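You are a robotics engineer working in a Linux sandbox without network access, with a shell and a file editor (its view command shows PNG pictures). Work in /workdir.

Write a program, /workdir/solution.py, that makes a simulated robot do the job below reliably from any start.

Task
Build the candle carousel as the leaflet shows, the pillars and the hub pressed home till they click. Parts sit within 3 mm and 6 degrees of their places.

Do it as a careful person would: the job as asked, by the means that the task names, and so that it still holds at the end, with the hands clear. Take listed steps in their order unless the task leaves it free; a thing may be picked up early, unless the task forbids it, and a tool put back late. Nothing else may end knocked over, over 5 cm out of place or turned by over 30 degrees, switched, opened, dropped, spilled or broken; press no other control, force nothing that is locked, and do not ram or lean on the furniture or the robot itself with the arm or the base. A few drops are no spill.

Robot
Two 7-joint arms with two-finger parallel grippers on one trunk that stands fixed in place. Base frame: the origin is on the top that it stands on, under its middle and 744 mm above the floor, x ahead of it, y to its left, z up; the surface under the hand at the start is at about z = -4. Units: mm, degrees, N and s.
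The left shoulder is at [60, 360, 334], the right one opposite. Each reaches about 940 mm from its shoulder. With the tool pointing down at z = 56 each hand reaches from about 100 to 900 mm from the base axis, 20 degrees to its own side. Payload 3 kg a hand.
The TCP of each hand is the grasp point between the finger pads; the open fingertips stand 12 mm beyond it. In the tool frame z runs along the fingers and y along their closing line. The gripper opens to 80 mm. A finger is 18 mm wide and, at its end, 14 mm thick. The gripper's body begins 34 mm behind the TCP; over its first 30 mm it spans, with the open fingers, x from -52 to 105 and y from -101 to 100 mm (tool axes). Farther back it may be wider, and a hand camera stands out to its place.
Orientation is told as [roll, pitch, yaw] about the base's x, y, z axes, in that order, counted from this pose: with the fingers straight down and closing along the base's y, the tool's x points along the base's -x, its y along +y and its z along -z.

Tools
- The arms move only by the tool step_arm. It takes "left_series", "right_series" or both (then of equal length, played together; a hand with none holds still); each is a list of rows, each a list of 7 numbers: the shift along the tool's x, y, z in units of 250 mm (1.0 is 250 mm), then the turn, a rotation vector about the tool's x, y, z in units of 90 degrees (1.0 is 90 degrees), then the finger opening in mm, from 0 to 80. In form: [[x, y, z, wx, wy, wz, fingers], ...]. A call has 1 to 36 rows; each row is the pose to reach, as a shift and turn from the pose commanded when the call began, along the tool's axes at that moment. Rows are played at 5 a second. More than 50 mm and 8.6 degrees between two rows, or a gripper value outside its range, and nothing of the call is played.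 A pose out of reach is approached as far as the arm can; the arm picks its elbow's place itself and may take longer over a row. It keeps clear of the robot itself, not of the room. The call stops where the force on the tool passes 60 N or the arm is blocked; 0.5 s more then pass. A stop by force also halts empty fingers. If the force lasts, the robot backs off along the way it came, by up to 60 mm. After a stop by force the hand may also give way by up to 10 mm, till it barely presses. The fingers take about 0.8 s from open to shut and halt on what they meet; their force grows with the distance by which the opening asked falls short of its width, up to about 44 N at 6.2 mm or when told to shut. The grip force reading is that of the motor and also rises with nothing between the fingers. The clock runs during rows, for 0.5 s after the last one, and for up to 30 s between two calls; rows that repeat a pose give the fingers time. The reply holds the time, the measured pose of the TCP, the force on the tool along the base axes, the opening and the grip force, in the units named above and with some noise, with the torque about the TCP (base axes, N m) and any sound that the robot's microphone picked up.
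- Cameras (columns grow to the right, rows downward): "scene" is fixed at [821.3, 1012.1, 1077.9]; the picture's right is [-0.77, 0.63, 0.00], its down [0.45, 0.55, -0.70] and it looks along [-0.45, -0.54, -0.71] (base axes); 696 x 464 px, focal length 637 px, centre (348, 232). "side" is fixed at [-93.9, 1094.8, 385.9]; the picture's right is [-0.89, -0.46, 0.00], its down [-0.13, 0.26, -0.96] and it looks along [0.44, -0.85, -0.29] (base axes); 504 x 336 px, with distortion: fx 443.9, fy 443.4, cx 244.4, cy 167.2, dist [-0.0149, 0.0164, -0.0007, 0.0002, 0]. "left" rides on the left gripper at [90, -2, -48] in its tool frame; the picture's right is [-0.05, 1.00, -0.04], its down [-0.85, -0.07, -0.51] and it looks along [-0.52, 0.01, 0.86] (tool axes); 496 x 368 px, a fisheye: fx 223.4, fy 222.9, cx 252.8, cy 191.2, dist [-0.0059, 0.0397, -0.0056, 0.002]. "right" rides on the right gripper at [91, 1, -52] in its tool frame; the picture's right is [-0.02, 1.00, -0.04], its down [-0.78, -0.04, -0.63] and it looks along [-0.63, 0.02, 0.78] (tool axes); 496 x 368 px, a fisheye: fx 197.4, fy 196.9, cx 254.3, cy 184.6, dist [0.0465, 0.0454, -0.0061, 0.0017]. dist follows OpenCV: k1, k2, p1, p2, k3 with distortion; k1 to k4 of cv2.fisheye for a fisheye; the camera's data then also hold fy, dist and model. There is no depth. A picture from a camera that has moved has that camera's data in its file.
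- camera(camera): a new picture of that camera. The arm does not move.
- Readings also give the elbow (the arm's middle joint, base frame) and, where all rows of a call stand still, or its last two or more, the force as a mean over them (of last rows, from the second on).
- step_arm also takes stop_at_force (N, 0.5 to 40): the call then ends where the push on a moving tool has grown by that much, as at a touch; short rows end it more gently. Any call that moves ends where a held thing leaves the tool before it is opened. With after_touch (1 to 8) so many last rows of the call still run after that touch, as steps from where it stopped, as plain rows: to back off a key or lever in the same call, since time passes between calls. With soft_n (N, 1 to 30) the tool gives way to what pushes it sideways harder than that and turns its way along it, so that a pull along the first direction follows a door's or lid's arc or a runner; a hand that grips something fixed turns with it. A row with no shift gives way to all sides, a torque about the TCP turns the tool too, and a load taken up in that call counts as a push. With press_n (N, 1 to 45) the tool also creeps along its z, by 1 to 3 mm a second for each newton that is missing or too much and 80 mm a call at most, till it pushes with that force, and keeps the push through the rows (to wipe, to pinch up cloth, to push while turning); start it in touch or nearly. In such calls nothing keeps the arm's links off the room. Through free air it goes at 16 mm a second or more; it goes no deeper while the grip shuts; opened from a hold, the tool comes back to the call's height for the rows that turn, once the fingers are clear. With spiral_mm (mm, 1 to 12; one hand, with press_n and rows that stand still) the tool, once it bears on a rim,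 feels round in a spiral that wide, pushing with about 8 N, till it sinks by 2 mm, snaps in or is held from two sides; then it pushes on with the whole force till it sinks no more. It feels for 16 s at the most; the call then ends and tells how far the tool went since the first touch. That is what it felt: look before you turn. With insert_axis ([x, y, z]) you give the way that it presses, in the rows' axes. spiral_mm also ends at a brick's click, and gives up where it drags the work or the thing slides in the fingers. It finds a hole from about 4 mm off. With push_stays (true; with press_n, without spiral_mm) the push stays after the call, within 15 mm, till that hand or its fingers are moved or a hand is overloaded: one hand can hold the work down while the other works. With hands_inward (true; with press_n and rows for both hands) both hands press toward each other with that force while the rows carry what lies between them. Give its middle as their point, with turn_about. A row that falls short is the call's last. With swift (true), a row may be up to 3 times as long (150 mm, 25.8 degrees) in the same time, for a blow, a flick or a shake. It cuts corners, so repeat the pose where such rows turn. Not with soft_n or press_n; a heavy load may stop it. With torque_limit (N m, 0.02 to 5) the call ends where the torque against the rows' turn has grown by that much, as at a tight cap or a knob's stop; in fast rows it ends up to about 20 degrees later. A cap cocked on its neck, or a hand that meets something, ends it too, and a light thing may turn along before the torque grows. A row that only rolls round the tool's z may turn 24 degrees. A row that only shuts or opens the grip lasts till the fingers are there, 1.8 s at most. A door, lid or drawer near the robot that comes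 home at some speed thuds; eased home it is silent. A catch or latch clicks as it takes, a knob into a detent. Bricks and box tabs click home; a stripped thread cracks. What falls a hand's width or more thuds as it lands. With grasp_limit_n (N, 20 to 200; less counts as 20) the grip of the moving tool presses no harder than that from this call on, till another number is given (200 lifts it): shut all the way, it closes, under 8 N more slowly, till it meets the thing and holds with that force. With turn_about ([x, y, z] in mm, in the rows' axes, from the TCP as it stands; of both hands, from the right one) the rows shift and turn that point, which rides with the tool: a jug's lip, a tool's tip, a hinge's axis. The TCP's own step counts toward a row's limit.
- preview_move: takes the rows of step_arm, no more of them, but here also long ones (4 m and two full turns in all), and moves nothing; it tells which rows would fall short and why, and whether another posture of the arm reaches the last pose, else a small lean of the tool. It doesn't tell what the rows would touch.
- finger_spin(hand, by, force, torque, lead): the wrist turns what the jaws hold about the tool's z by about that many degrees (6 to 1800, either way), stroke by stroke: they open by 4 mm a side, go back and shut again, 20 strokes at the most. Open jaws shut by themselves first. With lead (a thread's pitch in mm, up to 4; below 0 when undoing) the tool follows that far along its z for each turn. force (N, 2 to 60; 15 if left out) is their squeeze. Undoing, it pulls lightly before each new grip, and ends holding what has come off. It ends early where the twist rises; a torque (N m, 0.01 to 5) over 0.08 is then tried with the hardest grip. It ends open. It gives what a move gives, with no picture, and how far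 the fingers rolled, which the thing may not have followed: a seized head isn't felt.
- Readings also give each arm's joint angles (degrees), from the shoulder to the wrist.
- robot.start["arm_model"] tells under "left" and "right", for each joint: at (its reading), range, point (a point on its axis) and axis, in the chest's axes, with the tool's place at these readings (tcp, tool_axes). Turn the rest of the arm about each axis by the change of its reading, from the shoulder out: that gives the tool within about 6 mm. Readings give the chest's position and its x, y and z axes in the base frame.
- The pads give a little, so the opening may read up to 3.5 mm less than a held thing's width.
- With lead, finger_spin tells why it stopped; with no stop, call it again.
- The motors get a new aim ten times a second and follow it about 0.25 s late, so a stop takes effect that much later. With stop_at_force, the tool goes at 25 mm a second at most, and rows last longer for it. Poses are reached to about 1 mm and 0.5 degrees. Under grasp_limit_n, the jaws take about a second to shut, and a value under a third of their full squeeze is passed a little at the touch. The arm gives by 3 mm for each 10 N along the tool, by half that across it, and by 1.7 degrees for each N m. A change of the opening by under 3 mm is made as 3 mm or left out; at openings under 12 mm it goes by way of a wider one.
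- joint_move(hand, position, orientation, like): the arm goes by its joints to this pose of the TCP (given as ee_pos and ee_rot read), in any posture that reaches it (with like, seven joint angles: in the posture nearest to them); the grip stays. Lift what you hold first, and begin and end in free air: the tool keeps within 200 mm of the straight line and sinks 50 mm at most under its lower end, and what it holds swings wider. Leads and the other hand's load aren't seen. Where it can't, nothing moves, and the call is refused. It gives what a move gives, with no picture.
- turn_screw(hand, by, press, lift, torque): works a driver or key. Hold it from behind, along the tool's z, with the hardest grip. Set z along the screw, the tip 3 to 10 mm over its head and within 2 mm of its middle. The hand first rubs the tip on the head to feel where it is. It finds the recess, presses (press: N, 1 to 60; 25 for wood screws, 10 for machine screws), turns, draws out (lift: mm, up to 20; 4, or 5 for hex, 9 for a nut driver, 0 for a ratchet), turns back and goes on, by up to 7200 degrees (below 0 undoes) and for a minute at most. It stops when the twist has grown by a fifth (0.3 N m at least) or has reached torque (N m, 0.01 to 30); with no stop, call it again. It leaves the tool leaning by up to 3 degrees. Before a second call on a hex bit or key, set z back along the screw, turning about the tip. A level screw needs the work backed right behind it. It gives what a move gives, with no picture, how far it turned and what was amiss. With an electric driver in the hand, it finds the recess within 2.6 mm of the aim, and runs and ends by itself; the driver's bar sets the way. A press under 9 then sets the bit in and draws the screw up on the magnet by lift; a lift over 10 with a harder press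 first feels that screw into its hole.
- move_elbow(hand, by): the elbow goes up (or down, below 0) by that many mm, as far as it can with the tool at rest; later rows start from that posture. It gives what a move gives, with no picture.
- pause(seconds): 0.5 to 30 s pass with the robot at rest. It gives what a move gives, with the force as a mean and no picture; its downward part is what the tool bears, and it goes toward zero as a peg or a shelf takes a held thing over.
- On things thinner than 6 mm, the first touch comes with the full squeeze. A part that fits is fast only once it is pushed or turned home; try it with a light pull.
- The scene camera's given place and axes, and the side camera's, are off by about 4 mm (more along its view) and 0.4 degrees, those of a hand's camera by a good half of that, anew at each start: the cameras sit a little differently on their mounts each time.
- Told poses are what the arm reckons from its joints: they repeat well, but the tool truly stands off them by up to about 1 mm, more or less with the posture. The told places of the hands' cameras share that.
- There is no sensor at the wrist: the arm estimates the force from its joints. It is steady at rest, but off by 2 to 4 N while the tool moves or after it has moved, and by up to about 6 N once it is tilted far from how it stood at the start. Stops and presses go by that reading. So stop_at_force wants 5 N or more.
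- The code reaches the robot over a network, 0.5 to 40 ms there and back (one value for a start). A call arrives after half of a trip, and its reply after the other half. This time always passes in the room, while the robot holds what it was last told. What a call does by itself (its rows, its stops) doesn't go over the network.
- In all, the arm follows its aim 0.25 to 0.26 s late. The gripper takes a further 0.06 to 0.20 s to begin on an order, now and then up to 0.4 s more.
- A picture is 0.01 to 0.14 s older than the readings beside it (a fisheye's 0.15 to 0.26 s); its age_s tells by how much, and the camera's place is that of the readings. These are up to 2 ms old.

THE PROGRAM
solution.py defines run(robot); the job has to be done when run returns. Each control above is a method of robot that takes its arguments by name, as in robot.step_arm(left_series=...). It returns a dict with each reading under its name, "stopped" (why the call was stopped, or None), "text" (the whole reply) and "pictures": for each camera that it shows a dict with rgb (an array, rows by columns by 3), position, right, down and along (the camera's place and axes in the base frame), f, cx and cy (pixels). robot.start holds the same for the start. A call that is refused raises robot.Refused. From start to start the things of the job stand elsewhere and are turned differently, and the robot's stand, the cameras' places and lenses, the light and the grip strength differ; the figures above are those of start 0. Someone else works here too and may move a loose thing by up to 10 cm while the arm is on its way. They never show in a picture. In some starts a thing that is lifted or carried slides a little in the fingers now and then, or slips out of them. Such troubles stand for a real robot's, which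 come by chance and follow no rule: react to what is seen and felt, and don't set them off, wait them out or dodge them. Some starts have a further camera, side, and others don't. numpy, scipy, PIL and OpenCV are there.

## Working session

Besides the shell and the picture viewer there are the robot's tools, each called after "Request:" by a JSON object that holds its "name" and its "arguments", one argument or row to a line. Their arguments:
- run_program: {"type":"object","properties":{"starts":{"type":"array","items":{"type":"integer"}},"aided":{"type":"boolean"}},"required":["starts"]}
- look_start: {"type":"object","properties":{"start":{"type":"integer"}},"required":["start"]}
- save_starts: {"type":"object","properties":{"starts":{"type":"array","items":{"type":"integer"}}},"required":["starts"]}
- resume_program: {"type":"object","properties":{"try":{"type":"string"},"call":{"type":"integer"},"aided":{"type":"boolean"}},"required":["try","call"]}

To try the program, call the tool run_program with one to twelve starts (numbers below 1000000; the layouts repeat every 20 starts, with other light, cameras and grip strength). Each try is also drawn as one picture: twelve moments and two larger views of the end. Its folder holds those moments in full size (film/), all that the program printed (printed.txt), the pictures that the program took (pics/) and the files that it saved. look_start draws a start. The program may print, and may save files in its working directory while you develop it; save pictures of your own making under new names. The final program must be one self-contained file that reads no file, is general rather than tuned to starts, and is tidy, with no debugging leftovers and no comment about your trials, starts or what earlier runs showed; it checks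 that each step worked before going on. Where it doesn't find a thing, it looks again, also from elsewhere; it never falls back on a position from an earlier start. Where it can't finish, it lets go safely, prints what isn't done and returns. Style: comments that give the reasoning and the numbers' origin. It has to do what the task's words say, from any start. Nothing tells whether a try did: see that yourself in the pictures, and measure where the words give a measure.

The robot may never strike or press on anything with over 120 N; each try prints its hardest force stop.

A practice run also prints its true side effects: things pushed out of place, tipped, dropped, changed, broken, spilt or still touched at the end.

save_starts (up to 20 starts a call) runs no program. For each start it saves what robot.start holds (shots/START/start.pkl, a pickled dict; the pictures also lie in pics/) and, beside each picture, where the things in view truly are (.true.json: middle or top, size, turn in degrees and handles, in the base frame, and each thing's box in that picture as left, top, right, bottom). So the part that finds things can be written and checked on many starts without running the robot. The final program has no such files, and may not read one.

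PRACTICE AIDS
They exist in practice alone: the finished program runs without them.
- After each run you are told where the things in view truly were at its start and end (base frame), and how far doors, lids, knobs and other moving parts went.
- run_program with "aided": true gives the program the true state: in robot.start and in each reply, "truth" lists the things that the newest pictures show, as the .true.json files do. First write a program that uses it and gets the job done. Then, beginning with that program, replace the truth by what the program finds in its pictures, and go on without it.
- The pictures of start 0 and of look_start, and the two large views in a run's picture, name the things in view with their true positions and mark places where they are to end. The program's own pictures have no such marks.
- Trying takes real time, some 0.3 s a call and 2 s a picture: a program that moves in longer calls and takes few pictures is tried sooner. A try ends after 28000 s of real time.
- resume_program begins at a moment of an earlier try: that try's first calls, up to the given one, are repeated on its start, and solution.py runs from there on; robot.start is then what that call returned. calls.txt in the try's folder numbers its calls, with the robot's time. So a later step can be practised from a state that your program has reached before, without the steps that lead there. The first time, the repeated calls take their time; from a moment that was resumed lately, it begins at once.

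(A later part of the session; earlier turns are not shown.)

```bash
cd /workdir/dev
python3 - <<'EOF'
from ed import *
span('c','    def is_easy','    def postures','''    def is_easy(self, joints):
        """Whether every joint has some degrees left; nearer to a limit the robot swings its elbow out."""
        return joints is not None and np.minimum(joints - self.low, self.high - joints).min() > 4

    def solve(self, goal, seed, tidying=0):
        """Joints near seed that reach goal, or None.

        For the first tidying steps the spare freedom brings the elbow up (third joint to 0).
        """
        joints = np.array(seed, float)
        for step in range(tidying + 30):
            T, points, axes = self.forward(joints)
            # 300 mm of shift count like one radian of turn.
            miss = np.r_[(goal[:3, 3] - T[:3, 3]) / 300, cv2.Rodrigues(goal[:3, :3] @ T[:3, :3].T)[0].ravel()]
            if step > tidying and norm(miss) < 0.002:
                return joints
            J = np.vstack([np.cross(axes, T[:3, 3] - points).T / 300, axes.T])
            back = J.T @ np.linalg.inv(J @ J.T + 0.002 * np.eye(6))
            change = np.degrees(back @ miss)
            if step < tidying:
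                wish = -0.4 * joints * np.eye(7)[2]
                change += wish - back @ (J @ wish)
            change *= min(1.0, 25 / max(np.abs(change).max(), 1e-9))
            joints = np.clip(joints + change, self.low + 1, self.high - 1)
        return None

''')
sub('c','''            joints = self.solve(goal, seed)
            if self.is_easy(joints) and all(np.abs(joints - other).max() > 30 for other in found):
                found.append(joints)''','''            joints = self.solve(goal, seed, tidying=14)
            if self.is_easy(joints) and abs(joints[2]) < 20 and all(norm(joints - other) > 40 for other in found):
                found.append(joints)''')
span('h','    def fixtures','    def gap(','''    def fixtures(self, without=()):
        """Balls that cover the things, the post and the shoulders."""
        columns = [(*arm.chain.shoulder[:2], z, radius + berth) for arm, berth in ((self, 0), (self.other, BERTH))
                   for z, radius in ((30, 85), (110, 75), (190, 75), (arm.chain.shoulder[2], 100))]
        return np.vstack([self.world.obstacles(without), CAMERA_POST, columns])

    def surroundings(self):
        """Balls that cover all that this arm must keep off: the fixtures and the other arm."""
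        hand = apply(self.other.pose, self.other.hand(80).skin[::6])
        other = np.vstack([self.other.links(self.other.joints), np.c_[hand, np.zeros(len(hand))]])
        return np.vstack([self.fixtures(), other + (0, 0, 0, BERTH)])

''')
sub('h','TRAVEL_GAP = 22','BERTH = 50  # the robot lets its arms come no closer to each other\nTRAVEL_GAP = 22')
sub('h','''for share in (0.25, 0.5, 0.75)]), tool''','''for share in (0.25, 0.5, 0.75)])''')
sub('h','''"""Balls that cover the forearm and the wrist, and the tool's pose."""''','''"""Balls that cover the forearm and the wrist."""''')
sub('h','for link in self.links(joints)[0])','for link in self.links(joints))')
sub('h','''    def ways_up(''','''    def can_step(self, goal):
        """Whether a short straight move to goal is free and within reach."""
        joints, balls = self.chain.solve(goal, self.joints), self.surroundings()
        return (self.chain.is_easy(joints) and self.link_gap(joints, balls) > 5
                and all(self.room(between(self.pose, goal, share), balls) > 8 for share in (0.25, 0.5, 0.75, 1)))

    def ways_up(''')
span('h','    def route(','        # Short legs','''    def route(self, posture):
        """The lowest way to a posture: (path up, postures before and after crossing over, path down), or None."""
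        balls = self.surroundings()
        pairs = product(self.ways_up(self.joints, balls), self.ways_up(posture, balls))
        for (up, first), (down, last) in sorted(pairs, key=lambda pair: np.hypot(len(pair[0][0]), len(pair[1][0]))):
            shares = np.linspace(0, 1, 3 + int(np.abs((last - first) * (2, 2, 2, 2, 1, 1, 0.5)).max() / 4))
            if all(self.is_clear(first + share * (last - first), balls) for share in [*shares[3::4], *shares]):
                return up[1:], first, last, down[-2::-1]
        return None

    def travel(self, posture, route=None):
        """Rises as far as needed, crosses over by the joints and comes down to the posture."""
        route = route or self.route(posture)
        if route is None:
            raise Failed(f"the {self.name} arm has no free way")
        up, first, last, down = route
        if up:
            self.move(up, 210)
            if np.abs(self.joints - first).max() > 25:  # the robot has put its elbow elsewhere
                return self.travel(posture)
''')
sub('d','''        if r1 > 20:
            return [(vec(x, y, 0) + polar(0.85 * r1''','''        if r1 > 20 or z1 - z0 < 0.5:
            return [(vec(x, y, 0) + polar(r1 - 5''')
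span('g','    def sight_mounted',None,'''    def sight_mounted(self, thing, views):
        """The base, or a part on it, together with the parts that are fixed to that one."""
        fixed = [other for other in self.things if other.parent is thing
                 and (thing.kind in ("disc", "hub") or other.kind == "pillar")]
        members = [(thing.shape, np.eye(4))] + [(other.shape, other.local) for other in fixed]
        others = self.solids([thing, *fixed])
        if thing.kind == "base":
            return Sighting(members, views, thing.pose, (6, 6, 0.1, 0, 0, 5), others, reach=5)
        if thing.kind == "spindle":  # it leans in its bearing
            return Sighting(members, views, thing.seat.pose, (1, 1, 0.5, 2, 2, 0), others, start=thing.pose, reach=9)
        doubt = (1.5, 1.5, 1, 2, 2, 6)
        seen = Sighting(members, views, thing.pose, doubt, others, reach=5)
        if thing.kind in ("disc", "hub") and seen.agreement < 0.85:  # they spin freely, so every turn is tried
            def score(T):
                found = [Outline(views[-1], shape, T, others + views[-1].load, 5, offset).scores(T[None], 4)
                         for shape, offset in members]
                return np.divide(*np.sum(found, axis=0) + (0, 3))
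            start = max((thing.pose @ upright((0, 0, 0), yaw) for yaw in range(0, 360, 6)), key=score)
            seen = max(seen, Sighting(members, views, start, doubt, others, reach=5), key=lambda seen: seen.agreement)
        return seen
''')
sub('g','''            if seen.agreement > SEEN and self.is_free(shape, seen.pose, without):
''','''            if kind == "disc" and seen.agreement > 0.3:  # only the colours of its spots tell these turns apart
                seen = max((self.sight_loose(kind, views, seen.pose @ upright((0, 0, 0), yaw), without)
                            for yaw in (0, 120, 240)), key=lambda seen: seen.agreement)
            if seen.agreement > SEEN and self.is_free(shape, seen.pose, without):
''')
sub('i','''STEEP = (0, 15, -15, 30, 45)
LEANING = (20, 30, 10, 0, 45, -20)''','''STEEP = (0, 10, -10, 20, -20, 30, 38, 46)
LEANING = (20, 30, 10, 0, 38, -10, -20, 46, -30)''')
sub('i','"disc": Grip((0, 0, 28), 17, 30, STEEP)','"disc": Grip((0, 0, 34), 17, 32, STEEP)')
sub('i','"tree": Grip((0, 0, 33)','"tree": Grip((0, 0, 34)')
sub('i','''            balls, pairs = arm.fixtures(things if len(things) == 1 else ()), []''','''            # The part will have left its old place, and the side grip is made to pass the spindle.
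            balls, pairs = arm.fixtures(things + (world.all("spindle") if grip is SIDE_GRIP else [])), []''')
sub('k','("spindle", "base", 0, [0], 21, 25)','("spindle", "base", 0, [0], 22, 24)')
sub('k','("disc", "base", 0, [0], 51, 185)','("disc", "base", 0, [0], 52, 185)')
sub('k','''        if seen.agreement < 0.45:
            raise Failed(f"the {thing.kind} does not show where it should be")
        thing.pose = seen.pose
''','''        if seen.agreement > 0.45:
            thing.pose = seen.pose
        elif thing.kind != "base" or seen.count > 100:  # the held disc may hide all of the base
            raise Failed(f"the {thing.kind} does not show where it should be")
''')
sub('k','''        self.sight(thing, views)
        goal = thing.pose @ stand.grasp
''','''        if thing.seat:
            self.sight(self.world.the("base"), views)
        self.sight(thing, views)
        goal = thing.pose @ stand.grasp
        if norm(turn_of(goal[:3, :3].T @ stand.tool[:3, :3])) > 10:
            self.failures.pop()
            return
''')
sub('k','(1, 0.7, 1, 0.7, 1.5, 1.5)','(1, 0.7, 1, 0.7, 1.5, 4)')
sub('k','''            arm.move(above @ pose((0, side * (80 if thing.kind == "disc" else 45), 0)))
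            views.append(arm.look())
''','''            for angle in (55, 75, 90, 30):
                aside = shifted(above, polar(110 if thing.kind == "disc" else 50, backward + side * angle))
                if arm.can_step(aside):
                    arm.move(aside)
                    views.append(arm.look())
                    break
''')
sub('k','''        above, views = arm.pose, []
''','''        above, views = arm.pose, []
        backward = bearing(above[:3, 1]) + 90
''')
EOF
cat > t14.py <<'EOF'
"plans on true layouts"
from lab import *
import json
class R0:
    pass
for s in map(int,sys.argv[1:]):
    r=R0(); r.start=pickle.load(open(f'/workdir/shots/{s}/start.pkl','rb')); b=Builder(r); w=b.world
    tr={(t['name'],*t['centre']):t for f in glob.glob(f'/workdir/shots/{s}/pics/*.true.json') for t in json.load(open(f))['things'] if t['name'] in NAMES}
    t=[t for t in tr.values() if t['name']=='carousel base'][0]; sc=t['size'][0]/200; w.resize(sc); w.table=t['foot_top_z'][0]; w.unknown=TRAY_FLOOR
    w.things=[Thing(NAMES[t['name']],w.shapes[NAMES[t['name']]],true_pose(t,sc)) for t in tr.values()]
    w.things.append(Thing('leaflet',w.shapes['leaflet'],pose((550,t['centre'][1],w.table)))); out=[]
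    for st in STEPS[:6]:
        k=st[0]
        try:
          while b.open_seats(*st):
            seats=b.open_seats(*st); th=[t for t in w.all(k) if not t.seat]; g=GRIPS[k]
            if not th: break
            for j in range(1+(k=='disc')):
                S=seats
                if k=='disc' and j==0: S=[Seat(w.the("base"), pose(polar(PILLAR_RING, a, 40) * sc), 0, 60) for a in (90,210,330)]
                p,q=plan_move(w,b.arms,th,S,SIDE_GRIP if j else g,[]); p.subject.pose=q.tool@inverse(p.grasp); p.subject.attach(q.subject.owner,q.subject)
                out.append(f'{k[:3]}:{p.arm.name[0]}{np.degrees(np.arcsin(q.tool[2,0])):.0f}/{p.cost:.0f}/{q.cost:.0f}')
        except Failed as e: out.append(f'FAIL {k} {[t.middle.round() for t in w.all(k)]}')
    print(s,*out,flush=True)
EOF
(python3 t14.py 0 1 2 3 4 5 6 7 8 9 > /tmp/o1 2>&1 & python3 t14.py 10 11 12 13 14 15 16 17 18 19 >/tmp/o2 2>&1; wait; cat /tmp/o1 /tmp/o2)
```

```text
0 spi:l0/0/0 dis:l30/11/0 dis:l71/1/12 toa:l20/0/14 bel:l20/1/17 FAIL tree [array([227., 486.,  30.])] can:l20/0/1 can:l20/0/2 can:l20/0/2
1 spi:l0/0/0 dis:l38/9/0 dis:l71/1/19 toa:l30/5/13 bel:l30/0/18 tre:l38/0/23 can:l20/0/1 can:l20/0/2 can:l20/0/2
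2 spi:l0/0/0 dis:r0/2/0 dis:l71/1/7 toa:l38/1/13 FAIL bell [array([299., 367.,  27.])] tre:l38/6/22 can:l20/0/1 can:l20/0/1 can:l20/0/2
3 spi:l0/0/0 dis:r0/0/0 dis:r71/1/16 toa:l46/3/22 bel:l30/5/20 tre:l30/0/22 can:l20/0/1 can:l20/0/2 can:l20/0/2
4 spi:l0/0/0 dis:r0/0/0 dis:r71/1/13 toa:l20/0/14 bel:l20/1/18 tre:l20/0/20 can:l20/0/2 can:r20/1/1 can:l20/0/3
5 spi:l0/0/0 dis:r0/0/0 dis:l71/1/11 toa:l38/1/15 bel:l38/0/19 tre:l20/1/14 can:l20/0/2 can:l20/0/2 can:l20/0/2
6 spi:l0/0/0 dis:r0/2/0 dis:r71/8/18 toa:l38/1/17 bel:l46/0/16 FAIL tree [array([307., 369.,  31.])] can:l20/0/1 can:l20/0/1 can:l20/0/2
7 spi:r0/0/0 dis:r0/0/0 dis:r71/0/9 toa:l38/0/13 bel:l38/4/17 tre:r-30/8/22 can:r20/1/1 can:l20/0/2 can:r20/2/2
8 spi:l0/0/0 dis:r0/1/0 dis:r71/2/13 toa:l46/1/28 bel:l46/2/22 tre:l30/1/19 can:l20/0/1 can:l20/0/1 can:l20/0/2
9 spi:l0/0/0 dis:r0/1/0 dis:r71/3/12 toa:l20/2/14 bel:l30/0/20 tre:l30/0/22 can:l20/0/2 can:l20/0/2 can:l20/0/3
10 spi:l0/0/0 dis:r0/0/0 dis:r71/1/22 toa:l30/2/14 bel:l20/0/11 tre:l38/0/23 can:l20/0/1 can:l20/0/2 can:l20/0/2
11 spi:l0/0/0 dis:r-10/1/2 dis:r71/1/10 FAIL toadstool [array([243., 348.,  24.])] FAIL bell [array([210., 407.,  25.])] FAIL tree [array([194., 299.,  31.])] can:l20/0/1 can:l20/0/1 can:l20/0/2
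12 spi:l0/0/0 dis:r0/0/0 dis:r71/0/11 toa:l46/12/14 bel:l20/0/11 tre:l38/0/31 can:r20/1/1 can:l20/0/2 can:r20/1/2
13 spi:r0/0/0 dis:l0/0/0 dis:l71/1/19 toa:r20/3/13 bel:l30/15/20 tre:l20/0/18 can:r20/0/1 can:r20/0/1 can:r20/1/2
14 spi:l0/0/0 dis:r0/1/0 dis:l71/1/11 toa:l38/0/19 FAIL bell [array([226., 366.,  19.])] tre:l30/0/22 can:l20/0/2 can:l20/0/2 can:l20/0/3
15 spi:l0/0/0 dis:r0/0/0 dis:r71/1/11 toa:l38/0/22 FAIL bell [array([199., 282.,  23.])] tre:l30/0/18 can:r20/1/0 can:l20/0/1 can:r20/1/0
16 spi:l0/0/0 dis:r0/0/0 dis:l71/1/11 FAIL toadstool [array([249., 386.,  20.])] bel:l30/3/19 FAIL tree [array([233., 290.,  27.])] can:l20/0/1 can:l20/0/2 can:l20/0/2
17 spi:l0/0/0 dis:r0/2/0 dis:r71/1/10 toa:l30/0/14 FAIL bell [array([209., 395.,  22.])] tre:l46/0/20 can:l20/0/1 can:l20/0/2 can:l20/0/2
18 spi:l0/0/0 dis:l10/1/1 dis:r71/0/4 toa:l38/2/30 FAIL bell [array([176., 298.,  22.])] tre:l30/0/19 can:l20/0/1 can:r20/1/1 can:l20/0/1
19 spi:l0/0/0 dis:l10/1/0 dis:l71/0/5 toa:l30/0/19 bel:l20/0/15 tre:l30/1/19 can:l20/0/1 can:l20/0/1 can:l20/0/2
```

```bash
cd /workdir/dev && python3 - <<'EOF'
s=open('t14.py').read()
s=s.replace("""        except Failed as e: out.append(f'FAIL {k} {[t.middle.round() for t in w.all(k)]}')
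""","""        except Failed as e:
            out.append(f'FAIL {k} {[t.middle.round() for t in w.all(k)]}'); a=b.arms[0]; pt=vec(*g.point)*sc; B=a.fixtures(th); out.append('\\n   ')
            for tilt in (0,20,30,38,46,55,62):
                G=[pose(pt,tool_axes(az,tilt)) for az in range(0,360,15)]; T=th[0].pose
                pk=[(a.gap(a.hand(g.opening),T@x,B),any(a.chain.is_easy(a.chain.solve(shifted(T@x,UP*55),q)) for q in a.chain.postures(T@x))) for x in G]
                out.append(f't{tilt}: any {max(p[0] for p in pk):.0f} ik {max([p[0] for p in pk if p[1]],default=-99):.0f} place {max(a.gap(a.hand(g.width+10),seats[0].pose@x,B) for x in G):.0f};')
            out.append('\\n   ')
""")
open('t14.py','w').write(s)
EOF
(python3 t14.py 0 2 6 11 > /tmp/o1 2>&1 & python3 t14.py 14 15 16 17 18 >/tmp/o2 2>&1; wait; cat /tmp/o1 /tmp/o2 | grep -o 'FAIL.*\|t0:.*')
```

```text
FAIL tree [array([227., 486.,  30.])] 
t0: any 20 ik -99 place -21; t20: any 18 ik -99 place 4; t30: any 18 ik 18 place 3; t38: any 18 ik 18 place 2; t46: any 18 ik 18 place 3; t55: any 15 ik 15 place 4; t62: any 7 ik 7 place 13; 
FAIL bell [array([299., 367.,  27.])] 
t0: any 20 ik -99 place -20; t20: any 13 ik -99 place 6; t30: any 7 ik 1 place 4; t38: any 7 ik -6 place 4; t46: any 7 ik -6 place 5; t55: any 7 ik -3 place 5; t62: any 7 ik -2 place 13; 
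FAIL tree [array([307., 369.,  31.])] 
t0: any 17 ik -99 place -20; t20: any 19 ik -4 place 5; t30: any 19 ik -6 place 3; t38: any 13 ik -6 place 3; t46: any 12 ik -4 place 3; t55: any 11 ik -4 place 10; t62: any 6 ik -1 place 14; 
FAIL toadstool [array([243., 348.,  24.])] 
t0: any 16 ik -99 place -21; t20: any 15 ik -99 place 5; t30: any 17 ik -99 place 3; t38: any 17 ik 17 place 2; t46: any 6 ik 6 place 2; t55: any 0 ik 0 place 10; t62: any -4 ik -8 place 15; 
FAIL bell [array([210., 407.,  25.])] 
t0: any 13 ik -99 place -21; t20: any 3 ik -99 place 4; t30: any 11 ik -99 place 3; t38: any 14 ik -99 place 2; t46: any 11 ik 11 place 2; t55: any 15 ik 15 place 9; t62: any 8 ik 8 place 13; 
FAIL tree [array([194., 299.,  31.])] 
t0: any 8 ik -99 place -21; t20: any -2 ik -99 place 3; t30: any 1 ik -99 place 3; t38: any 7 ik -99 place 2; t46: any 8 ik 5 place 2; t55: any 13 ik 13 place 10; t62: any 6 ik 6 place 14; 
FAIL bell [array([226., 366.,  19.])] 
t0: any 21 ik -99 place -20; t20: any 9 ik -99 place 4; t30: any 7 ik -99 place 3; t38: any 5 ik -99 place 4; t46: any 6 ik -2 place 4; t55: any 7 ik 7 place 5; t62: any 8 ik 8 place 13; 
FAIL bell [array([199., 282.,  23.])] 
t0: any 21 ik -99 place -20; t20: any 3 ik -99 place 5; t30: any 2 ik -99 place 4; t38: any -1 ik -99 place 5; t46: any -6 ik -6 place 5; t55: any -5 ik -6 place 10; t62: any -6 ik -6 place 14; 
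FAIL toadstool [array([249., 386.,  20.])] 
t0: any 24 ik -99 place -21; t20: any 18 ik -99 place 5; t30: any 18 ik -99 place 4; t38: any 18 ik 18 place 2; t46: any 17 ik 17 place 2; t55: any 20 ik 20 place 8; t62: any 12 ik 12 place 15; 
FAIL tree [array([233., 290.,  27.])] 
t0: any 20 ik -99 place -21; t20: any 18 ik -99 place 3; t30: any 18 ik -99 place 3; t38: any 18 ik 18 place 2; t46: any 13 ik 13 place 2; t55: any 5 ik 4 place 8; t62: any 5 ik 5 place 14; 
FAIL bell [array([209., 395.,  22.])] 
t0: any 10 ik -99 place -21; t20: any 1 ik -99 place 5; t30: any 2 ik -99 place 4; t38: any 8 ik -99 place 4; t46: any 9 ik 9 place 5; t55: any 17 ik 17 place 6; t62: any 9 ik 9 place 13; 
FAIL bell [array([176., 298.,  22.])] 
t0: any -6 ik -99 place -20; t20: any -11 ik -99 place 5; t30: any -8 ik -99 place 4; t38: any -5 ik -99 place 3; t46: any -2 ik -99 place 2; t55: any -3 ik -3 place 9; t62: any -7 ik -7 place 14; 
```

```bash
cd /workdir/dev && python3 - <<'EOF'
from ed import *
sub('c','''                wish = -0.4 * joints * np.eye(7)[2]
''','''                wish = np.clip(joints, self.low + 20, self.high - 20) - joints
                wish[2] = -0.4 * joints[2]
''')
sub('c','the spare freedom brings the elbow up (third joint to 0).','the spare freedom raises the elbow (third joint to 0) and avoids limits.')
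sub('c','''        for twist in (0, 100, -100):
            seed = vec(heading, 0, 0, 130, twist, 60, -45)''','''        # With the forearm twisted half round, the wrist's offset points inward and reaches nearer to the shoulder.
        for twist, bend in ((0, 60), (100, 60), (-100, 60), (145, -15), (-145, -15)):
            seed = vec(heading, 10, 0, 140, twist, bend, -45)''')
sub('c','abs(joints[2]) < 20','abs(joints[2]) < 50')
EOF
cat > t13.py <<'EOF'
from lab import *
st=pickle.load(open('/workdir/shots/0/start.pkl','rb'))
ch=Chain(st['arm_model']['left'],pose(st['chest position'],np.array(st['chest axes']).T))
for r in (170,200,240,280):
  for tilt in (0,10,-10):
    for q in ch.postures(pose((60+r,360,35),tool_axes(0,tilt))):
        o=[q.round()]
        for z in (85,125,165,205):
            q=ch.solve(pose((60+r,360,z),tool_axes(0,tilt)),q)
            if not ch.is_easy(q): break
            o=[o[0],z,q.round()]
        print(r,tilt,*o)
EOF
python3 t13.py | sed 's/  */ /g'
```

```text
170 0 [ 19. 12. 0. 168. 141. -0. -122.]
170 10 [ -14. 21. 23. 158. 152. -14. -144.]
200 0 [ -19. 12. -3. 167. -122. -1. 101.]
200 0 [ 17. 12. 5. 167. 124. -1. -103.]
200 0 [ 3. 15. 10. 161. 146. -5. -133.]
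200 10 [ -16. 23. 24. 153. 153. -18. -147.]
240 0 [ 19. 12. 2. 168. 94. -0. -73.]
240 0 [-19. 12. -2. 168. -94. -0. 73.]
240 0 [ -7. 18. 17. 154. 147. -10. -138.] 85 [ -33. 11. 40. 154. 157. -18. -152.]
240 10 [ -18. 26. 24. 146. 154. -22. -150.]
240 -10 [ 31. 14. -18. 161. 153. 4. -139.] 85 [ 22. -1. -1. 169. 124. -4. -103.]
280 0 [ 20. 12. -3. 167. 66. 1. -49.]
280 0 [-20. 12. 3. 167. -66. 1. 49.]
280 0 [ -12. 22. 20. 146. 149. -14. -143.] 85 [ -27. 15. 34. 147. 156. -22. -152.]
280 10 [ -0. 9. -0. 169. -0. 13. -0.]
280 10 [ -18. 30. 24. 138. 155. -27. -152.]
280 -10 [ -43. 17. 25. 158. -131. 5. 111.] 85 [-33. 1. 12. 169. -93. -3. 72.]
280 -10 [ 21. 16. -9. 155. 146. 1. -133.] 85 [ -20. 7. 31. 156. 145. -10. -135.]
```

```bash
cd /workdir/dev && python3 - <<'EOF'
from ed import *
sub('c','''        # With the forearm twisted half round, the wrist's offset points inward and reaches nearer to the shoulder.
        for twist, bend in ((0, 60), (100, 60), (-100, 60), (145, -15), (-145, -15)):
            seed = vec(heading, 10, 0, 140, twist, bend, -45)''','''        for twist in (0, 100, -100):
            seed = vec(heading, 0, 0, 130, twist, 60, -45)''')
sub('c','''            if self.is_easy(joints) and abs(joints[2]) < 50 and all(norm(joints - other) > 40 for other in found):
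''','''            # With a straight wrist and a twisted forearm the arm can hardly lift the tool.
            if not self.is_easy(joints) or abs(joints[2]) > 20 or (joints[5] < 8 and abs(joints[4]) > 30):
                continue
            if all(norm(joints - other) > 40 for other in found):
''')
sub('c','self.high - joints).min() > 4','self.high - joints).min() > 2.5')
sub('g','radius = 0.03 * points[:, 2]  # it wobbles in its bearing by about 2 degrees','radius = 0.015 * points[:, 2]  # it wobbles in its bearing')
sub('g','TALLEST = 240.0','RACK_TOP = 27.0  # the racks and the trays\' rims aren\'t sought; only the fingers go lower than they\nTALLEST = 240.0')
sub('h','''(not out or self.room(T, balls) > 8)''','''(not out or self.room(T, balls) > min(8, self.room(path[0], balls)))''')
span('i','class Seat','# point: lies','''class Seat:
    """A place on another thing. The part goes in over its last depth mm and fits again after period degrees."""

    def __init__(self, kind, owner, local, depth, period):
        self.kind, self.owner, self.local, self.depth, self.period = kind, owner, local, depth, period

    @property
    def pose(self):
        return self.owner.pose @ self.local


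''')
sub('i','''STEEP = (0, 10, -10, 20, -20, 30, 38, 46)
LEANING = (20, 30, 10, 0, 38, -10, -20, 46, -30)''','''STEEP = (0, 10, -10, 17, 24, -20, 32, 40, 48)
LEANING = (20, 25, 15, 30, 36, 42, 50, -20, -30)''')
span('i','class Stand',None,'''class Stand:
    """The hand at one end of a move: at grasp in the frame of its subject, which is a thing or a seat."""

    def __init__(self, arm, subject, grasp, opening, rise, balls, failures):
        self.arm, self.subject, self.grasp, self.rise, self.balls = arm, subject, grasp, rise, balls
        self.tool = subject.pose @ grasp
        self.cost = np.inf
        wrist = apply(self.tool, (0, 0, -215)) - arm.chain.shoulder
        if norm(wrist[:2]) > 200 and norm(wrist) < 800:
            hand = arm.hand(opening)
            body = apply(self.tool, hand.skin[hand.skin[:, 2] < -30])
            gap = min(arm.gap(hand, self.tool, balls), body[:, 2].min() - arm.world.table - RACK_TOP)
            # The pictures place things to 2 mm; from 14 mm on, more room is worth nothing.
            if gap > 2:
                self.cost = max(14 - gap, 0) ** 2 / 6 + max(norm(wrist) - 620, 0) / 15
                self.cost += abs(wrap(bearing(self.tool[:3, 1]) - 90 - bearing(wrist))) / 120  # the wrist's roll
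                self.cost += 10 * sum(np.abs((self.tool - T) / (1, 1, 1, 50)).max() < 0.4 for T in failures)

    @cached_property
    def posture(self):
        """The joints rise mm above this stand, if the arm can come straight down from there; else None.

        Near the shoulder a part can be reached only along the tilted fingers.
        """
        arm, back = self.arm, -self.tool[:3, 2]
        ways = [UP, back / back[2]] if isinstance(self.subject, Thing) and back[2] > 0.6 else [UP]
        for way, joints in product(ways, arm.chain.postures(self.tool)):
            for lift in np.linspace(0, self.rise, 3 + int(self.rise / 80)):
                T = shifted(self.tool, way * lift)
                joints = arm.chain.solve(T, joints)
                if not arm.chain.is_easy(joints) or arm.link_gap(joints, self.balls) < 8:
                    break
                if way is not UP and arm.gap(arm.hand(40), T, self.balls) < 2:
                    break
            else:
                if any(arm.ways_up(joints, self.balls)):
                    return joints
        return None


Move = namedtuple("Move", "cost pick place grip")


def plan_move(world, arms, things, seats, grip, failures):
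    """The cheapest move of one of the things to one of the seats; a part that is held already has no pick."""
    kind, point = things[0].kind, vec(*grip.point) * world.scale
    holder = next((arm for arm in arms if arm.held), None)
    rise = max(things[0].shape.skin[:, 2].max() - point[2] + 35, 50)
    # The part will have left its old place, and the side grip is made to pass the spindle.
    passed = things + (world.all("spindle") if grip is SIDE_GRIP else [])
    turns = range(0, 360, {"vane": 180, "hub": 30, "candle": 12, "pillar": 12}.get(kind, 6))
    best = Move(np.inf, None, None, grip)
    for rank, tilt in enumerate(grip.tilts[:1] if holder else grip.tilts):
        for arm in [holder] if holder else sorted(arms, key=lambda arm: arm.is_parked):
            reluctance = 2 * rank + arm.is_parked
            if reluctance >= best.cost:
                continue
            grasp = inverse(arm.held.local) if holder else pose(point, tool_axes(0, tilt))
            grasps = {turned: upright(point, turned) @ pose(-point) @ grasp for turned in turns}
            picks = [(0, None, 0)]
            if not holder:
                around = {thing: arm.fixtures([thing]) for thing in things}
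                stands = [(turned, Stand(arm, thing, grasps[turned], grip.opening, rise, around[thing], failures))
                          for thing in things for turned in turns]
                picks = [(turned, stand, stand.cost) for turned, stand in stands if reluctance + stand.cost < best.cost]
            balls, moves = arm.fixtures(passed), []
            for seat, turned in product(seats, turns):
                fitting = [(pick, cost) for azimuth, pick, cost in picks if (azimuth - turned) % seat.period == 0]
                if fitting:
                    place = Stand(arm, seat, grasps[turned], grip.width + 7, seat.depth + 25, balls, failures)
                    moves += [Move(reluctance + cost + place.cost, pick, place, grip) for pick, cost in fitting]
            for move in sorted(moves, key=lambda move: move.cost):
                if move.cost < best.cost and all(end.posture is not None for end in (move.pick, move.place) if end):
                    best = move
    return best
''')
span('k','# The leaflet\'s steps','CLICKING','''# The leaflet's steps, in its order. A place is (part, what it goes on, radius, angle, height, depth of the fit).
STEPS = [
    [("spindle", "base", 0, 0, 22, 24)],
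    [("disc", "base", 0, 0, 52, 185)],
    [(kind, "disc", PEG_RING, angle, 7, 9.5) for kind, (_, angle) in SPOTS.items()],
    [("candle", "base", CANDLE_RING, angle, 23.5, 14.5) for angle in (30, 150, 270)],
    [("pillar", "base", PILLAR_RING, angle, 24, 16) for angle in (90, 210, 330)],
    [("crown", "base", 0, 0, 190.4, 46)],
    [("hub", "crown", 0, 0, 33, 14)],
    [("vane", "hub", VANE_RING, angle, 21.7, 17.5) for angle in range(0, 360, 60)],
]
''')
span('k','    def open_seats','    def sight(self','''    def open_seats(self, step):
        """The seats of a step that are still empty."""
        scale = self.world.scale
        for place in step:
            if place not in self.seats:
                kind, owner, radius, angle, height, depth = place
                period = 120 if kind == "disc" else PERIODS.get(kind, 1)
                self.seats[place] = Seat(kind, self.world.the(owner), upright(polar(radius, angle, height) * scale, angle),
                                         depth * scale, period)
        taken = [thing.seat for thing in self.world.things]
        return [self.seats[place] for place in step if self.seats[place] not in taken]

    def build(self):
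        setbacks = 0
        while True:
            seats = next(filter(None, map(self.open_seats, STEPS)), None)
            if not seats:
                return
            try:
                self.advance(seats)
                setbacks = 0 if not any(arm.held for arm in self.arms) else setbacks
            except Failed as failure:
                print(f"{seats[0].kind}: {failure}")
                setbacks += 1
                if setbacks > 3:
                    raise
                self.recover()

    def recover(self):
        for arm in self.arms:
            if arm.held and arm.width < 2:
                raise Failed("lost")

    def next_move(self, seats):
        world, moves = self.world, []
        held = [arm.held for arm in self.arms if arm.held]
        for kind in sorted({thing.kind for thing in held or seats}):
            things = held or [thing for thing in world.all(kind) if thing.seat not in self.seats.values()]
            goals, grip = [seat for seat in seats if seat.kind == kind], GRIPS[kind]
            if kind == "disc" and (things[0].seat or (held and lean_of(held[0].local) < 120)):
                grip = SIDE_GRIP
            elif kind == "disc":
                # From the side the hand can't get low enough on the tray: the disc is first stood on a socket.
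                goals = [Seat(kind, world.the("base"), pose(polar(PILLAR_RING, angle, 39.5) * world.scale), 0, 60)
                         for angle in (90, 210, 330)]
            moves.append(plan_move(world, self.arms, things, goals, grip, self.failures))
        move = min(moves, key=lambda move: move.cost)
        if not move.place:
            raise Failed("no hand can take it to its place")
        return move

    def advance(self, seats):
        """Picks up the next part, or puts the held one in its place."""
        move = self.next_move(seats)
        if move.pick:
            self.pick(move.pick, move.grip)
        else:
            self.place(move.place, move.grip)

''')
sub('k','''        arm.move(shifted(goal, UP * (stand.rise - 15)))
        if arm.feel(goal):
            arm.move(shifted(arm.pose, UP * stand.rise))
''','''        above = arm.pose
        arm.move(shifted(goal, 0.7 * (above - stand.tool)[:3, 3]))
        if arm.feel(goal):
            arm.move(above)
''')
sub('k','''            arm.move(shifted(arm.pose, UP * stand.rise))
            raise Failed(f"the fingers shut''','''            arm.move(above)
            raise Failed(f"the fingers shut''')
sub('k','thing.pose[:3, 2] * 30), 50)','thing.pose[:3, 2] * (30 if thing.kind in RACKED else 8)), 50)')
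sub('k','CLICKING = ','RACKED = ("spindle", "candle", "pillar", "vane")  # they are drawn out of a hole\nCLICKING = ')
sub('k','arm.grip(arm.width + (10 if thing.kind == "vane" else 16))','arm.grip(arm.width + (9 if thing.kind in ("vane", *SPOTS) else 16))')
span('/workdir/dev/hooks.py',"@wrapm(Builder,'mount')","@wrapm(Builder,'__init__')",'''@wrapm(Builder,'advance')
def _(old,s,seats):
    SNAPS[REC.n]=snap(s)
    if seats[0].kind==STOP_AT: raise Stop()
    return old(s,seats)
''')
span('/workdir/dev/t14.py','    for st in STEPS',None,'''    t0=time.time()
    for st in STEPS[:3]:
        try:
          while b.open_seats(st):
                _,p,q,g=b.next_move(b.open_seats(st)); p.subject.pose=q.tool@inverse(p.grasp); p.subject.attach(q.subject.owner,q.subject)
                out.append(f'{p.subject.kind[:3]}:{p.arm.name[0]}{np.degrees(np.arcsin(q.tool[2,0])):.0f}/{p.cost:.0f}/{q.cost:.0f}')
        except Failed as e: out.append(f'FAIL {[x.kind for x in b.open_seats(st)]}')
    print(s,*out,round(time.time()-t0),flush=True)
''')
EOF
export OMP_NUM_THREADS=1 OPENBLAS_NUM_THREADS=1; (python3 t14.py 0 1 2 3 4 5 6 7 8 9 > /tmp/o1 2>&1 & python3 t14.py 10 11 12 13 14 15 16 17 18 19 >/tmp/o2 2>&1; wait; cat /tmp/o1 /tmp/o2)
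```

```text
0 spi:l0/0/0 dis:l17/4/0 FAIL ['disc'] toa:l20/0/1 bel:l20/1/2 tre:l25/0/5 6
1 spi:l0/0/0 dis:l32/0/0 dis:l71/22/15 toa:l20/1/6 bel:l20/0/7 tre:l30/0/10 8
2 spi:l0/0/0 dis:r0/2/0 dis:r71/22/8 bel:l20/1/7 tre:l30/0/10 toa:l36/0/10 10
3 spi:l0/0/0 dis:r0/0/0 FAIL ['disc'] tre:l25/0/1 bel:l20/0/9 toa:l42/0/1 5
4 spi:l0/0/0 dis:r0/0/0 FAIL ['disc'] toa:l20/0/1 tre:l20/0/4 bel:r20/4/1 2
5 spi:l0/0/0 dis:r0/0/0 dis:r71/24/9 tre:l20/1/7 toa:l30/0/12 bel:l36/0/17 10
6 spi:l0/0/0 dis:r0/2/0 dis:r71/20/7 toa:l30/0/11 bel:l36/0/15 FAIL ['tree'] 8
7 spi:r0/0/0 dis:r0/0/0 dis:r71/23/9 toa:l36/0/9 bel:l36/3/15 tre:l20/11/16 8
8 spi:l0/0/0 dis:r0/1/0 dis:r71/13/13 tre:l25/7/12 toa:l30/0/13 bel:l36/0/16 9
9 spi:l0/0/0 dis:r0/0/0 FAIL ['disc'] toa:l20/1/2 tre:l25/0/1 bel:l25/0/8 4
10 spi:l0/0/0 dis:r0/0/0 FAIL ['disc'] bel:l20/0/1 toa:l30/0/0 tre:l30/0/3 10
11 spi:l0/0/0 dis:r-10/1/0 FAIL ['disc'] toa:l36/0/0 bel:l42/4/2 tre:l42/10/3 7
12 spi:l0/0/0 dis:r0/0/0 FAIL ['disc'] bel:l20/0/2 tre:l30/0/2 toa:l36/0/1 7
13 spi:r0/0/0 dis:r0/0/0 dis:r71/21/13 toa:r20/1/6 tre:l20/0/10 bel:l25/0/8 4
14 spi:l0/0/0 dis:r0/1/0 FAIL ['disc'] tre:l20/0/1 toa:l30/0/0 bel:l36/0/3 7
15 spi:l0/0/0 dis:r0/0/0 dis:r71/13/5 tre:l25/0/10 toa:l30/0/15 bel:l42/0/12 8
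16 spi:l0/0/0 dis:r0/0/0 FAIL ['disc'] bel:l25/0/1 toa:l30/0/1 tre:l30/0/17 9
17 spi:l0/0/0 dis:r0/2/0 FAIL ['disc'] toa:l25/0/1 bel:l42/2/2 FAIL ['tree'] 7
18 spi:l0/0/0 dis:r0/0/0 dis:r71/14/4 toa:l36/0/12 tre:l25/0/18 FAIL ['bell'] 6
19 spi:l0/0/0 dis:r0/5/0 dis:l71/16/5 bel:l20/0/6 tre:l20/1/9 toa:l25/0/9 7
```

```bash
cd /workdir/dev && python3 - <<'EOF'
from ed import *
span('h','    def gap(','    def link_gap','''    def gap(self, shape, T, balls):
        """How far a shape at T stays from the balls and above what isn't known."""
        near = balls[norm(balls[:, :3] - apply(T, shape.middle)) - balls[:, 3] < shape.radius + 30]
        centres, big = apply(inverse(T), near[:, :3]), near[:, 3] > 30
        distance = shape.distance(centres)
        if big.any():  # that bound is too low so far from the shape
            distance[big] = cdist(centres[big], shape.skin).min(1)
        floor = apply(T, shape.skin)[:, 2].min() - self.world.table - self.world.unknown
        return (distance - near[:, 3]).min(initial=floor)

''')
sub('a','from scipy.spatial.transform','from scipy.spatial.distance import cdist\nfrom scipy.spatial.transform')
sub('g','RACK_TOP = 27.0  # the racks and the trays\' rims aren\'t sought; only the fingers go lower than they','RIM_TOP, RACK_TOP = 16.0, 27.0  # trays and racks aren\'t sought; only the fingers go lower than these')
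sub('i','''            gap = min(arm.gap(hand, self.tool, balls), body[:, 2].min() - arm.world.table - RACK_TOP)
''','''            clutter = RACK_TOP if isinstance(subject, Thing) and not subject.seat else RIM_TOP
            gap = min(arm.gap(hand, self.tool, balls), body[:, 2].min() - arm.world.table - clutter)
''')
EOF
export OMP_NUM_THREADS=1 OPENBLAS_NUM_THREADS=1; (python3 t14.py 0 3 4 6 7 9 > /tmp/o1 2>&1 & python3 t14.py 10 11 12 16 17 18 >/tmp/o2 2>&1; wait; cat /tmp/o1 /tmp/o2); cd ..; rm -f v/a.png; python3 - <<'EOF'
import json,glob
for s in (6,17):
    print({(t['name'][:9],*t['centre'][:2]) for f in glob.glob(f'shots/{s}/pics/*.true.json') for t in json.load(open(f))['things'] if t['name']!='vane'})
EOF
```

```text
0 spi:l0/0/0 dis:l17/4/0 dis:l71/1/12 toa:l20/0/6 bel:l20/1/10 FAIL ['tree'] 13
3 spi:l0/0/0 dis:r0/0/0 dis:r71/1/10 tre:r20/2/10 bel:l20/0/9 toa:l42/0/13 8
4 spi:l0/0/0 dis:r0/0/0 dis:r71/1/11 toa:l20/0/6 bel:l20/0/10 tre:l20/0/11 2
6 spi:l0/0/0 dis:r0/2/0 dis:r71/1/7 toa:l30/0/11 bel:l36/0/15 FAIL ['tree'] 10
7 spi:r0/0/0 dis:r0/0/0 dis:r71/1/9 tre:l20/11/6 bel:l36/0/11 toa:l36/0/13 14
9 spi:l0/0/0 dis:r0/0/0 dis:r71/1/12 toa:l20/1/7 bel:l25/0/7 tre:l25/0/8 5
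10 spi:l0/0/0 dis:r0/0/0 dis:r71/1/22 bel:l20/0/6 toa:r20/1/11 tre:r20/10/6 12
11 spi:l0/0/0 dis:r10/2/0 dis:r71/6/11 toa:l36/0/14 bel:l42/4/19 tre:l42/7/19 13
12 spi:l0/0/0 dis:r0/0/0 dis:r71/1/11 bel:l20/0/6 tre:r20/3/11 toa:l36/0/11 9
16 spi:l0/0/0 dis:r0/0/0 dis:l71/1/11 bel:l25/0/8 toa:l30/0/14 tre:l30/0/18 11
17 spi:l0/0/0 dis:r0/1/0 dis:l71/1/10 toa:l25/0/7 tre:l36/0/18 bel:l42/2/19 11
18 spi:l0/0/0 dis:r0/0/0 dis:r71/1/4 toa:r20/4/4 tre:r20/1/8 bel:l50/22/16 7
{('spindle', 466.0, 223.0), ('fir tree', 307.0, 369.0), ('carousel ', 261.0, 242.0), ('carousel ', 302.0, 40.0), ('small red', 346.0, 367.0), ('wooden be', 223.0, 421.0), ('small red', 372.0, 314.0), ('toadstool', 247.0, 323.0), ('small red', 372.0, 268.0), ('three-arm', 354.0, -256.0)}
{('carousel ', 277.0, 235.0), ('small red', 377.0, 263.0), ('fir tree', 220.0, 295.0), ('small red', 367.0, 353.0), ('small red', 372.0, 308.0), ('carousel ', 368.0, 20.0), ('toadstool', 269.0, 364.0), ('spindle', 475.0, 227.0), ('wooden be', 209.0, 395.0), ('three-arm', 443.0, -241.0)}
```

```bash
cd /workdir/dev && python3 - <<'EOF'
from ed import *
span('i','    "toadstool": Grip','    "candle": Grip','''    "toadstool": Grip((0, 0, 41), 28, 44, LEANING),
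    "bell": Grip((0, 0, 39), 20, 40, LEANING),
    "tree": Grip((0, 0, 50), 16.5, 36, LEANING),
''')
EOF
export OMP_NUM_THREADS=1 OPENBLAS_NUM_THREADS=1; (python3 t14.py 0 3 6 7 > /tmp/o1 2>&1 & python3 t14.py 10 11 17 18 >/tmp/o2 2>&1; wait; cat /tmp/o1 /tmp/o2); cd ..; python3 dev/build.py
```

```text
0 spi:l0/0/0 dis:l17/4/0 dis:l71/1/12 toa:l20/0/4 bel:l20/1/8 tre:l36/0/20 15
3 spi:l0/0/0 dis:r0/0/0 dis:r71/1/10 tre:r20/1/5 bel:l20/0/7 toa:l42/0/14 8
6 spi:l0/0/0 dis:r0/2/0 dis:r71/1/7 tre:l20/2/3 toa:l30/0/10 bel:l36/0/13 12
7 spi:r0/0/0 dis:r0/0/0 dis:r71/1/9 tre:l20/2/2 bel:l36/0/10 toa:l36/0/12 13
10 spi:l0/0/0 dis:r0/0/0 dis:r71/1/22 bel:l20/0/6 toa:r20/1/9 tre:r20/10/4 10
11 spi:l0/0/0 dis:r10/2/0 dis:r71/6/11 toa:l36/0/14 tre:l42/0/15 bel:l42/1/15 14
17 spi:l0/0/0 dis:r0/1/0 dis:l71/1/10 toa:l25/0/6 tre:l36/0/10 bel:l42/0/19 12
18 spi:l0/0/0 dis:r0/0/0 dis:r71/1/4 tre:r20/1/4 toa:r20/3/4 bel:l50/12/17 8
1769 lines
```

Request:
{"name": "run_program", "arguments": {
  "starts": [0,2,3,4],
  "aided": true
}}

```text
start 0: the program ran to its end; ended at 231 s after 184 calls; force stops 0; side effects: cc disc is still touched; picture: runs/011_start0/film.png
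truly, at the start (base frame, mm): carousel base middle [362.0, 183.0, 17.0], turned -105.0 degrees; spindle middle [481.0, 424.0, 100.0], turned -81.0 degrees; carousel disc middle [292.0, 418.0, 16.0], turned -76.0 degrees; fir tree middle [227.0, 486.0, 29.0], turned -48.0 degrees; toadstool middle [205.0, 582.0, 23.0], turned 109.0 degrees; wooden bell middle [306.0, 544.0, 24.0], turned 148.0 degrees; three-armed crown middle [416.0, -66.0, 19.0], turned 76.0 degrees; vane middle [229.0, -225.0, 23.0], turned -95.0 degrees; vane middle [275.0, -229.0, 23.0], turned -95.0 degrees; vane middle [321.0, -234.0, 23.0], turned -95.0 degrees; vane middle [367.0, -238.0, 23.0], turned -95.0 degrees; vane middle [413.0, -242.0, 23.0], turned -95.0 degrees; vane middle [459.0, -247.0, 23.0], turned -95.0 degrees; small red candle middle [352.0, 531.0, 34.0], turned -41.0 degrees; small red candle middle [351.0, 491.0, 34.0], turned -1.0 degrees; small red candle middle [362.0, 449.0, 34.0], turned 20.0 degrees
truly, at the end (base frame, mm): carousel base middle [363.0, 183.0, 17.0], turned -105.0 degrees; spindle middle [363.0, 180.0, 116.0], turned -117.0 degrees; carousel disc middle [375.0, 74.0, 258.0], turned 15.0 degrees; fir tree middle [228.0, 486.0, 29.0], turned -48.0 degrees; toadstool middle [205.0, 581.0, 23.0], turned 109.0 degrees; wooden bell middle [306.0, 544.0, 24.0], turned 148.0 degrees; three-armed crown middle [416.0, -66.0, 19.0], turned 76.0 degrees; vane middle [229.0, -225.0, 23.0], turned -95.0 degrees; vane middle [275.0, -229.0, 23.0], turned -95.0 degrees; vane middle [321.0, -234.0, 23.0], turned -95.0 degrees; vane middle [367.0, -238.0, 23.0], turned -95.0 degrees; vane middle [413.0, -242.0, 23.0], turned -95.0 degrees; vane middle [459.0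, -247.0, 23.0], turned -95.0 degrees; small red candle middle [352.0, 531.0, 34.0], turned -41.0 degrees; small red candle middle [351.0, 491.0, 34.0], turned 0.0 degrees; small red candle middle [363.0, 449.0, 34.0], turned 20.0 degrees

start 2: the program ran to its end; ended at 253 s after 200 calls; force stops 0; side effects: cc disc is still touched; picture: runs/011_start2/film.png
truly, at the start (base frame, mm): carousel base middle [368.0, 30.0, 20.0], turned -81.0 degrees; spindle middle [478.0, 236.0, 106.0], turned -87.0 degrees; carousel disc middle [292.0, 244.0, 19.0], turned -8.0 degrees; fir tree middle [250.0, 397.0, 33.0], turned -27.0 degrees; toadstool middle [241.0, 318.0, 26.0], turned 119.0 degrees; wooden bell middle [299.0, 367.0, 27.0], turned 170.0 degrees; three-armed crown middle [471.0, -229.0, 25.0], turned -90.0 degrees; vane middle [290.0, -355.0, 27.0], turned -90.0 degrees; vane middle [338.0, -355.0, 27.0], turned -90.0 degrees; vane middle [386.0, -354.0, 27.0], turned -90.0 degrees; vane middle [433.0, -354.0, 27.0], turned -90.0 degrees; vane middle [481.0, -354.0, 27.0], turned -90.0 degrees; vane middle [529.0, -353.0, 27.0], turned -90.0 degrees; small red candle middle [384.0, 371.0, 38.0], turned -171.0 degrees; small red candle middle [361.0, 337.0, 38.0], turned 164.0 degrees; small red candle middle [388.0, 279.0, 38.0], turned 102.0 degrees
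truly, at the end (base frame, mm): carousel base middle [368.0, 30.0, 20.0], turned -81.0 degrees; spindle middle [370.0, 28.0, 122.0], turned -116.0 degrees; carousel disc middle [257.0, 23.0, 267.0], turned 39.0 degrees; fir tree middle [250.0, 397.0, 33.0], turned -27.0 degrees; toadstool middle [241.0, 318.0, 26.0], turned 119.0 degrees; wooden bell middle [299.0, 367.0, 27.0], turned 170.0 degrees; three-armed crown middle [471.0, -229.0, 25.0], turned -90.0 degrees; vane middle [290.0, -355.0, 27.0], turned -90.0 degrees; vane middle [338.0, -355.0, 27.0], turned -90.0 degrees; vane middle [386.0, -354.0, 27.0], turned -90.0 degrees; vane middle [433.0, -354.0, 27.0], turned -90.0 degrees; vane middle [481.0, -354.0, 27.0], turned -90.0 degrees; vane middle [529.0, -353.0, 27.0], turned -90.0 degrees; small red candle middle [384.0, 371.0, 38.0], turned -171.0 degrees; small red candle middle [361.0, 337.0, 38.0], turned 164.0 degrees; small red candle middle [388.0, 279.0, 38.0], turned 102.0 degrees

start 3: the program ran to its end; ended at 221 s after 163 calls; force stops 0; side effects: cc disc is still touched; picture: runs/011_start3/film.png
truly, at the start (base frame, mm): carousel base middle [327.0, 5.0, 16.0], turned -105.0 degrees; spindle middle [485.0, 197.0, 99.0], turned -85.0 degrees; carousel disc middle [288.0, 190.0, 15.0], turned 21.0 degrees; fir tree middle [264.0, 276.0, 28.0], turned 85.0 degrees; toadstool middle [217.0, 386.0, 21.0], turned 19.0 degrees; wooden bell middle [308.0, 334.0, 22.0], turned -125.0 degrees; three-armed crown middle [436.0, -254.0, 20.0], turned -15.0 degrees; vane middle [261.0, -456.0, 22.0], turned -81.0 degrees; vane middle [307.0, -449.0, 22.0], turned -81.0 degrees; vane middle [353.0, -442.0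, 22.0], turned -81.0 degrees; vane middle [399.0, -435.0, 22.0], turned -81.0 degrees; vane middle [445.0, -428.0, 22.0], turned -81.0 degrees; vane middle [491.0, -421.0, 22.0], turned -81.0 degrees; small red candle middle [381.0, 325.0, 33.0], turned -85.0 degrees; small red candle middle [385.0, 280.0, 33.0], turned 59.0 degrees; small red candle middle [389.0, 236.0, 33.0], turned 96.0 degrees
truly, at the end (base frame, mm): carousel base middle [275.0, 18.0, 16.0], turned -103.0 degrees; spindle middle [273.0, 21.0, 115.0], turned -124.0 degrees; carousel disc middle [240.0, -87.0, 259.0], turned -96.0 degrees; fir tree middle [264.0, 276.0, 28.0], turned 85.0 degrees; toadstool middle [217.0, 385.0, 21.0], turned 19.0 degrees; wooden bell middle [308.0, 334.0, 22.0], turned -125.0 degrees; three-armed crown middle [436.0, -254.0, 20.0], turned -15.0 degrees; vane middle [261.0, -456.0, 22.0], turned -81.0 degrees; vane middle [307.0, -449.0, 22.0], turned -81.0 degrees; vane middle [353.0, -442.0, 22.0], turned -81.0 degrees; vane middle [399.0, -435.0, 22.0], turned -81.0 degrees; vane middle [445.0, -428.0, 22.0], turned -81.0 degrees; vane middle [491.0, -421.0, 22.0], turned -81.0 degrees; small red candle middle [381.0, 325.0, 33.0], turned -85.0 degrees; small red candle middle [385.0, 280.0, 33.0], turned 59.0 degrees; small red candle middle [389.0, 236.0, 33.0], turned 96.0 degrees

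start 4: the program ran to its end; ended at 243 s after 193 calls; force stops 0; side effects: cc disc is still touched; picture: runs/011_start4/film.png
truly, at the start (base frame, mm): carousel base middle [349.0, -104.0, 18.0], turned -54.0 degrees; spindle middle [510.0, 120.0, 102.0], turned -94.0 degrees; carousel disc middle [329.0, 153.0, 18.0], turned -173.0 degrees; fir tree middle [362.0, 276.0, 31.0], turned 59.0 degrees; toadstool middle [314.0, 224.0, 24.0], turned -159.0 degrees; wooden bell middle [303.0, 300.0, 25.0], turned 143.0 degrees; three-armed crown middle [437.0, -325.0, 19.0], turned 143.0 degrees; vane middle [219.0, -476.0, 25.0], turned -105.0 degrees; vane middle [264.0, -488.0, 25.0], turned -105.0 degrees; vane middle [309.0, -500.0, 25.0], turned -105.0 degrees; vane middle [354.0, -512.0, 25.0], turned -105.0 degrees; vane middle [399.0, -524.0, 25.0], turned -105.0 degrees; vane middle [444.0, -537.0, 25.0], turned -105.0 degrees; small red candle middle [448.0, 241.0, 36.0], turned 105.0 degrees; small red candle middle [425.0, 215.0, 36.0], turned 123.0 degrees; small red candle middle [437.0, 147.0, 36.0], turned 17.0 degrees
truly, at the end (base frame, mm): carousel base middle [349.0, -104.0, 18.0], turned -54.0 degrees; spindle middle [348.0, -103.0, 118.0], turned -128.0 degrees; carousel disc middle [245.0, -142.0, 260.0], turned -54.0 degrees; fir tree middle [362.0, 276.0, 31.0], turned 59.0 degrees; toadstool middle [314.0, 224.0, 24.0], turned -159.0 degrees; wooden bell middle [303.0, 300.0, 25.0], turned 143.0 degrees; three-armed crown middle [437.0, -325.0, 19.0], turned 143.0 degrees; vane middle [219.0, -476.0, 25.0], turned -105.0 degrees; vane middle [264.0, -488.0, 25.0], turned -105.0 degrees; vane middle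 [309.0, -500.0, 25.0], turned -105.0 degrees; vane middle [354.0, -512.0, 25.0], turned -105.0 degrees; vane middle [399.0, -524.0, 25.0], turned -105.0 degrees; vane middle [444.0, -537.0, 25.0], turned -105.0 degrees; small red candle middle [448.0, 241.0, 36.0], turned 105.0 degrees; small red candle middle [425.0, 215.0, 36.0], turned 123.0 degrees; small red candle middle [437.0, 147.0, 36.0], turned 17.0 degrees
```

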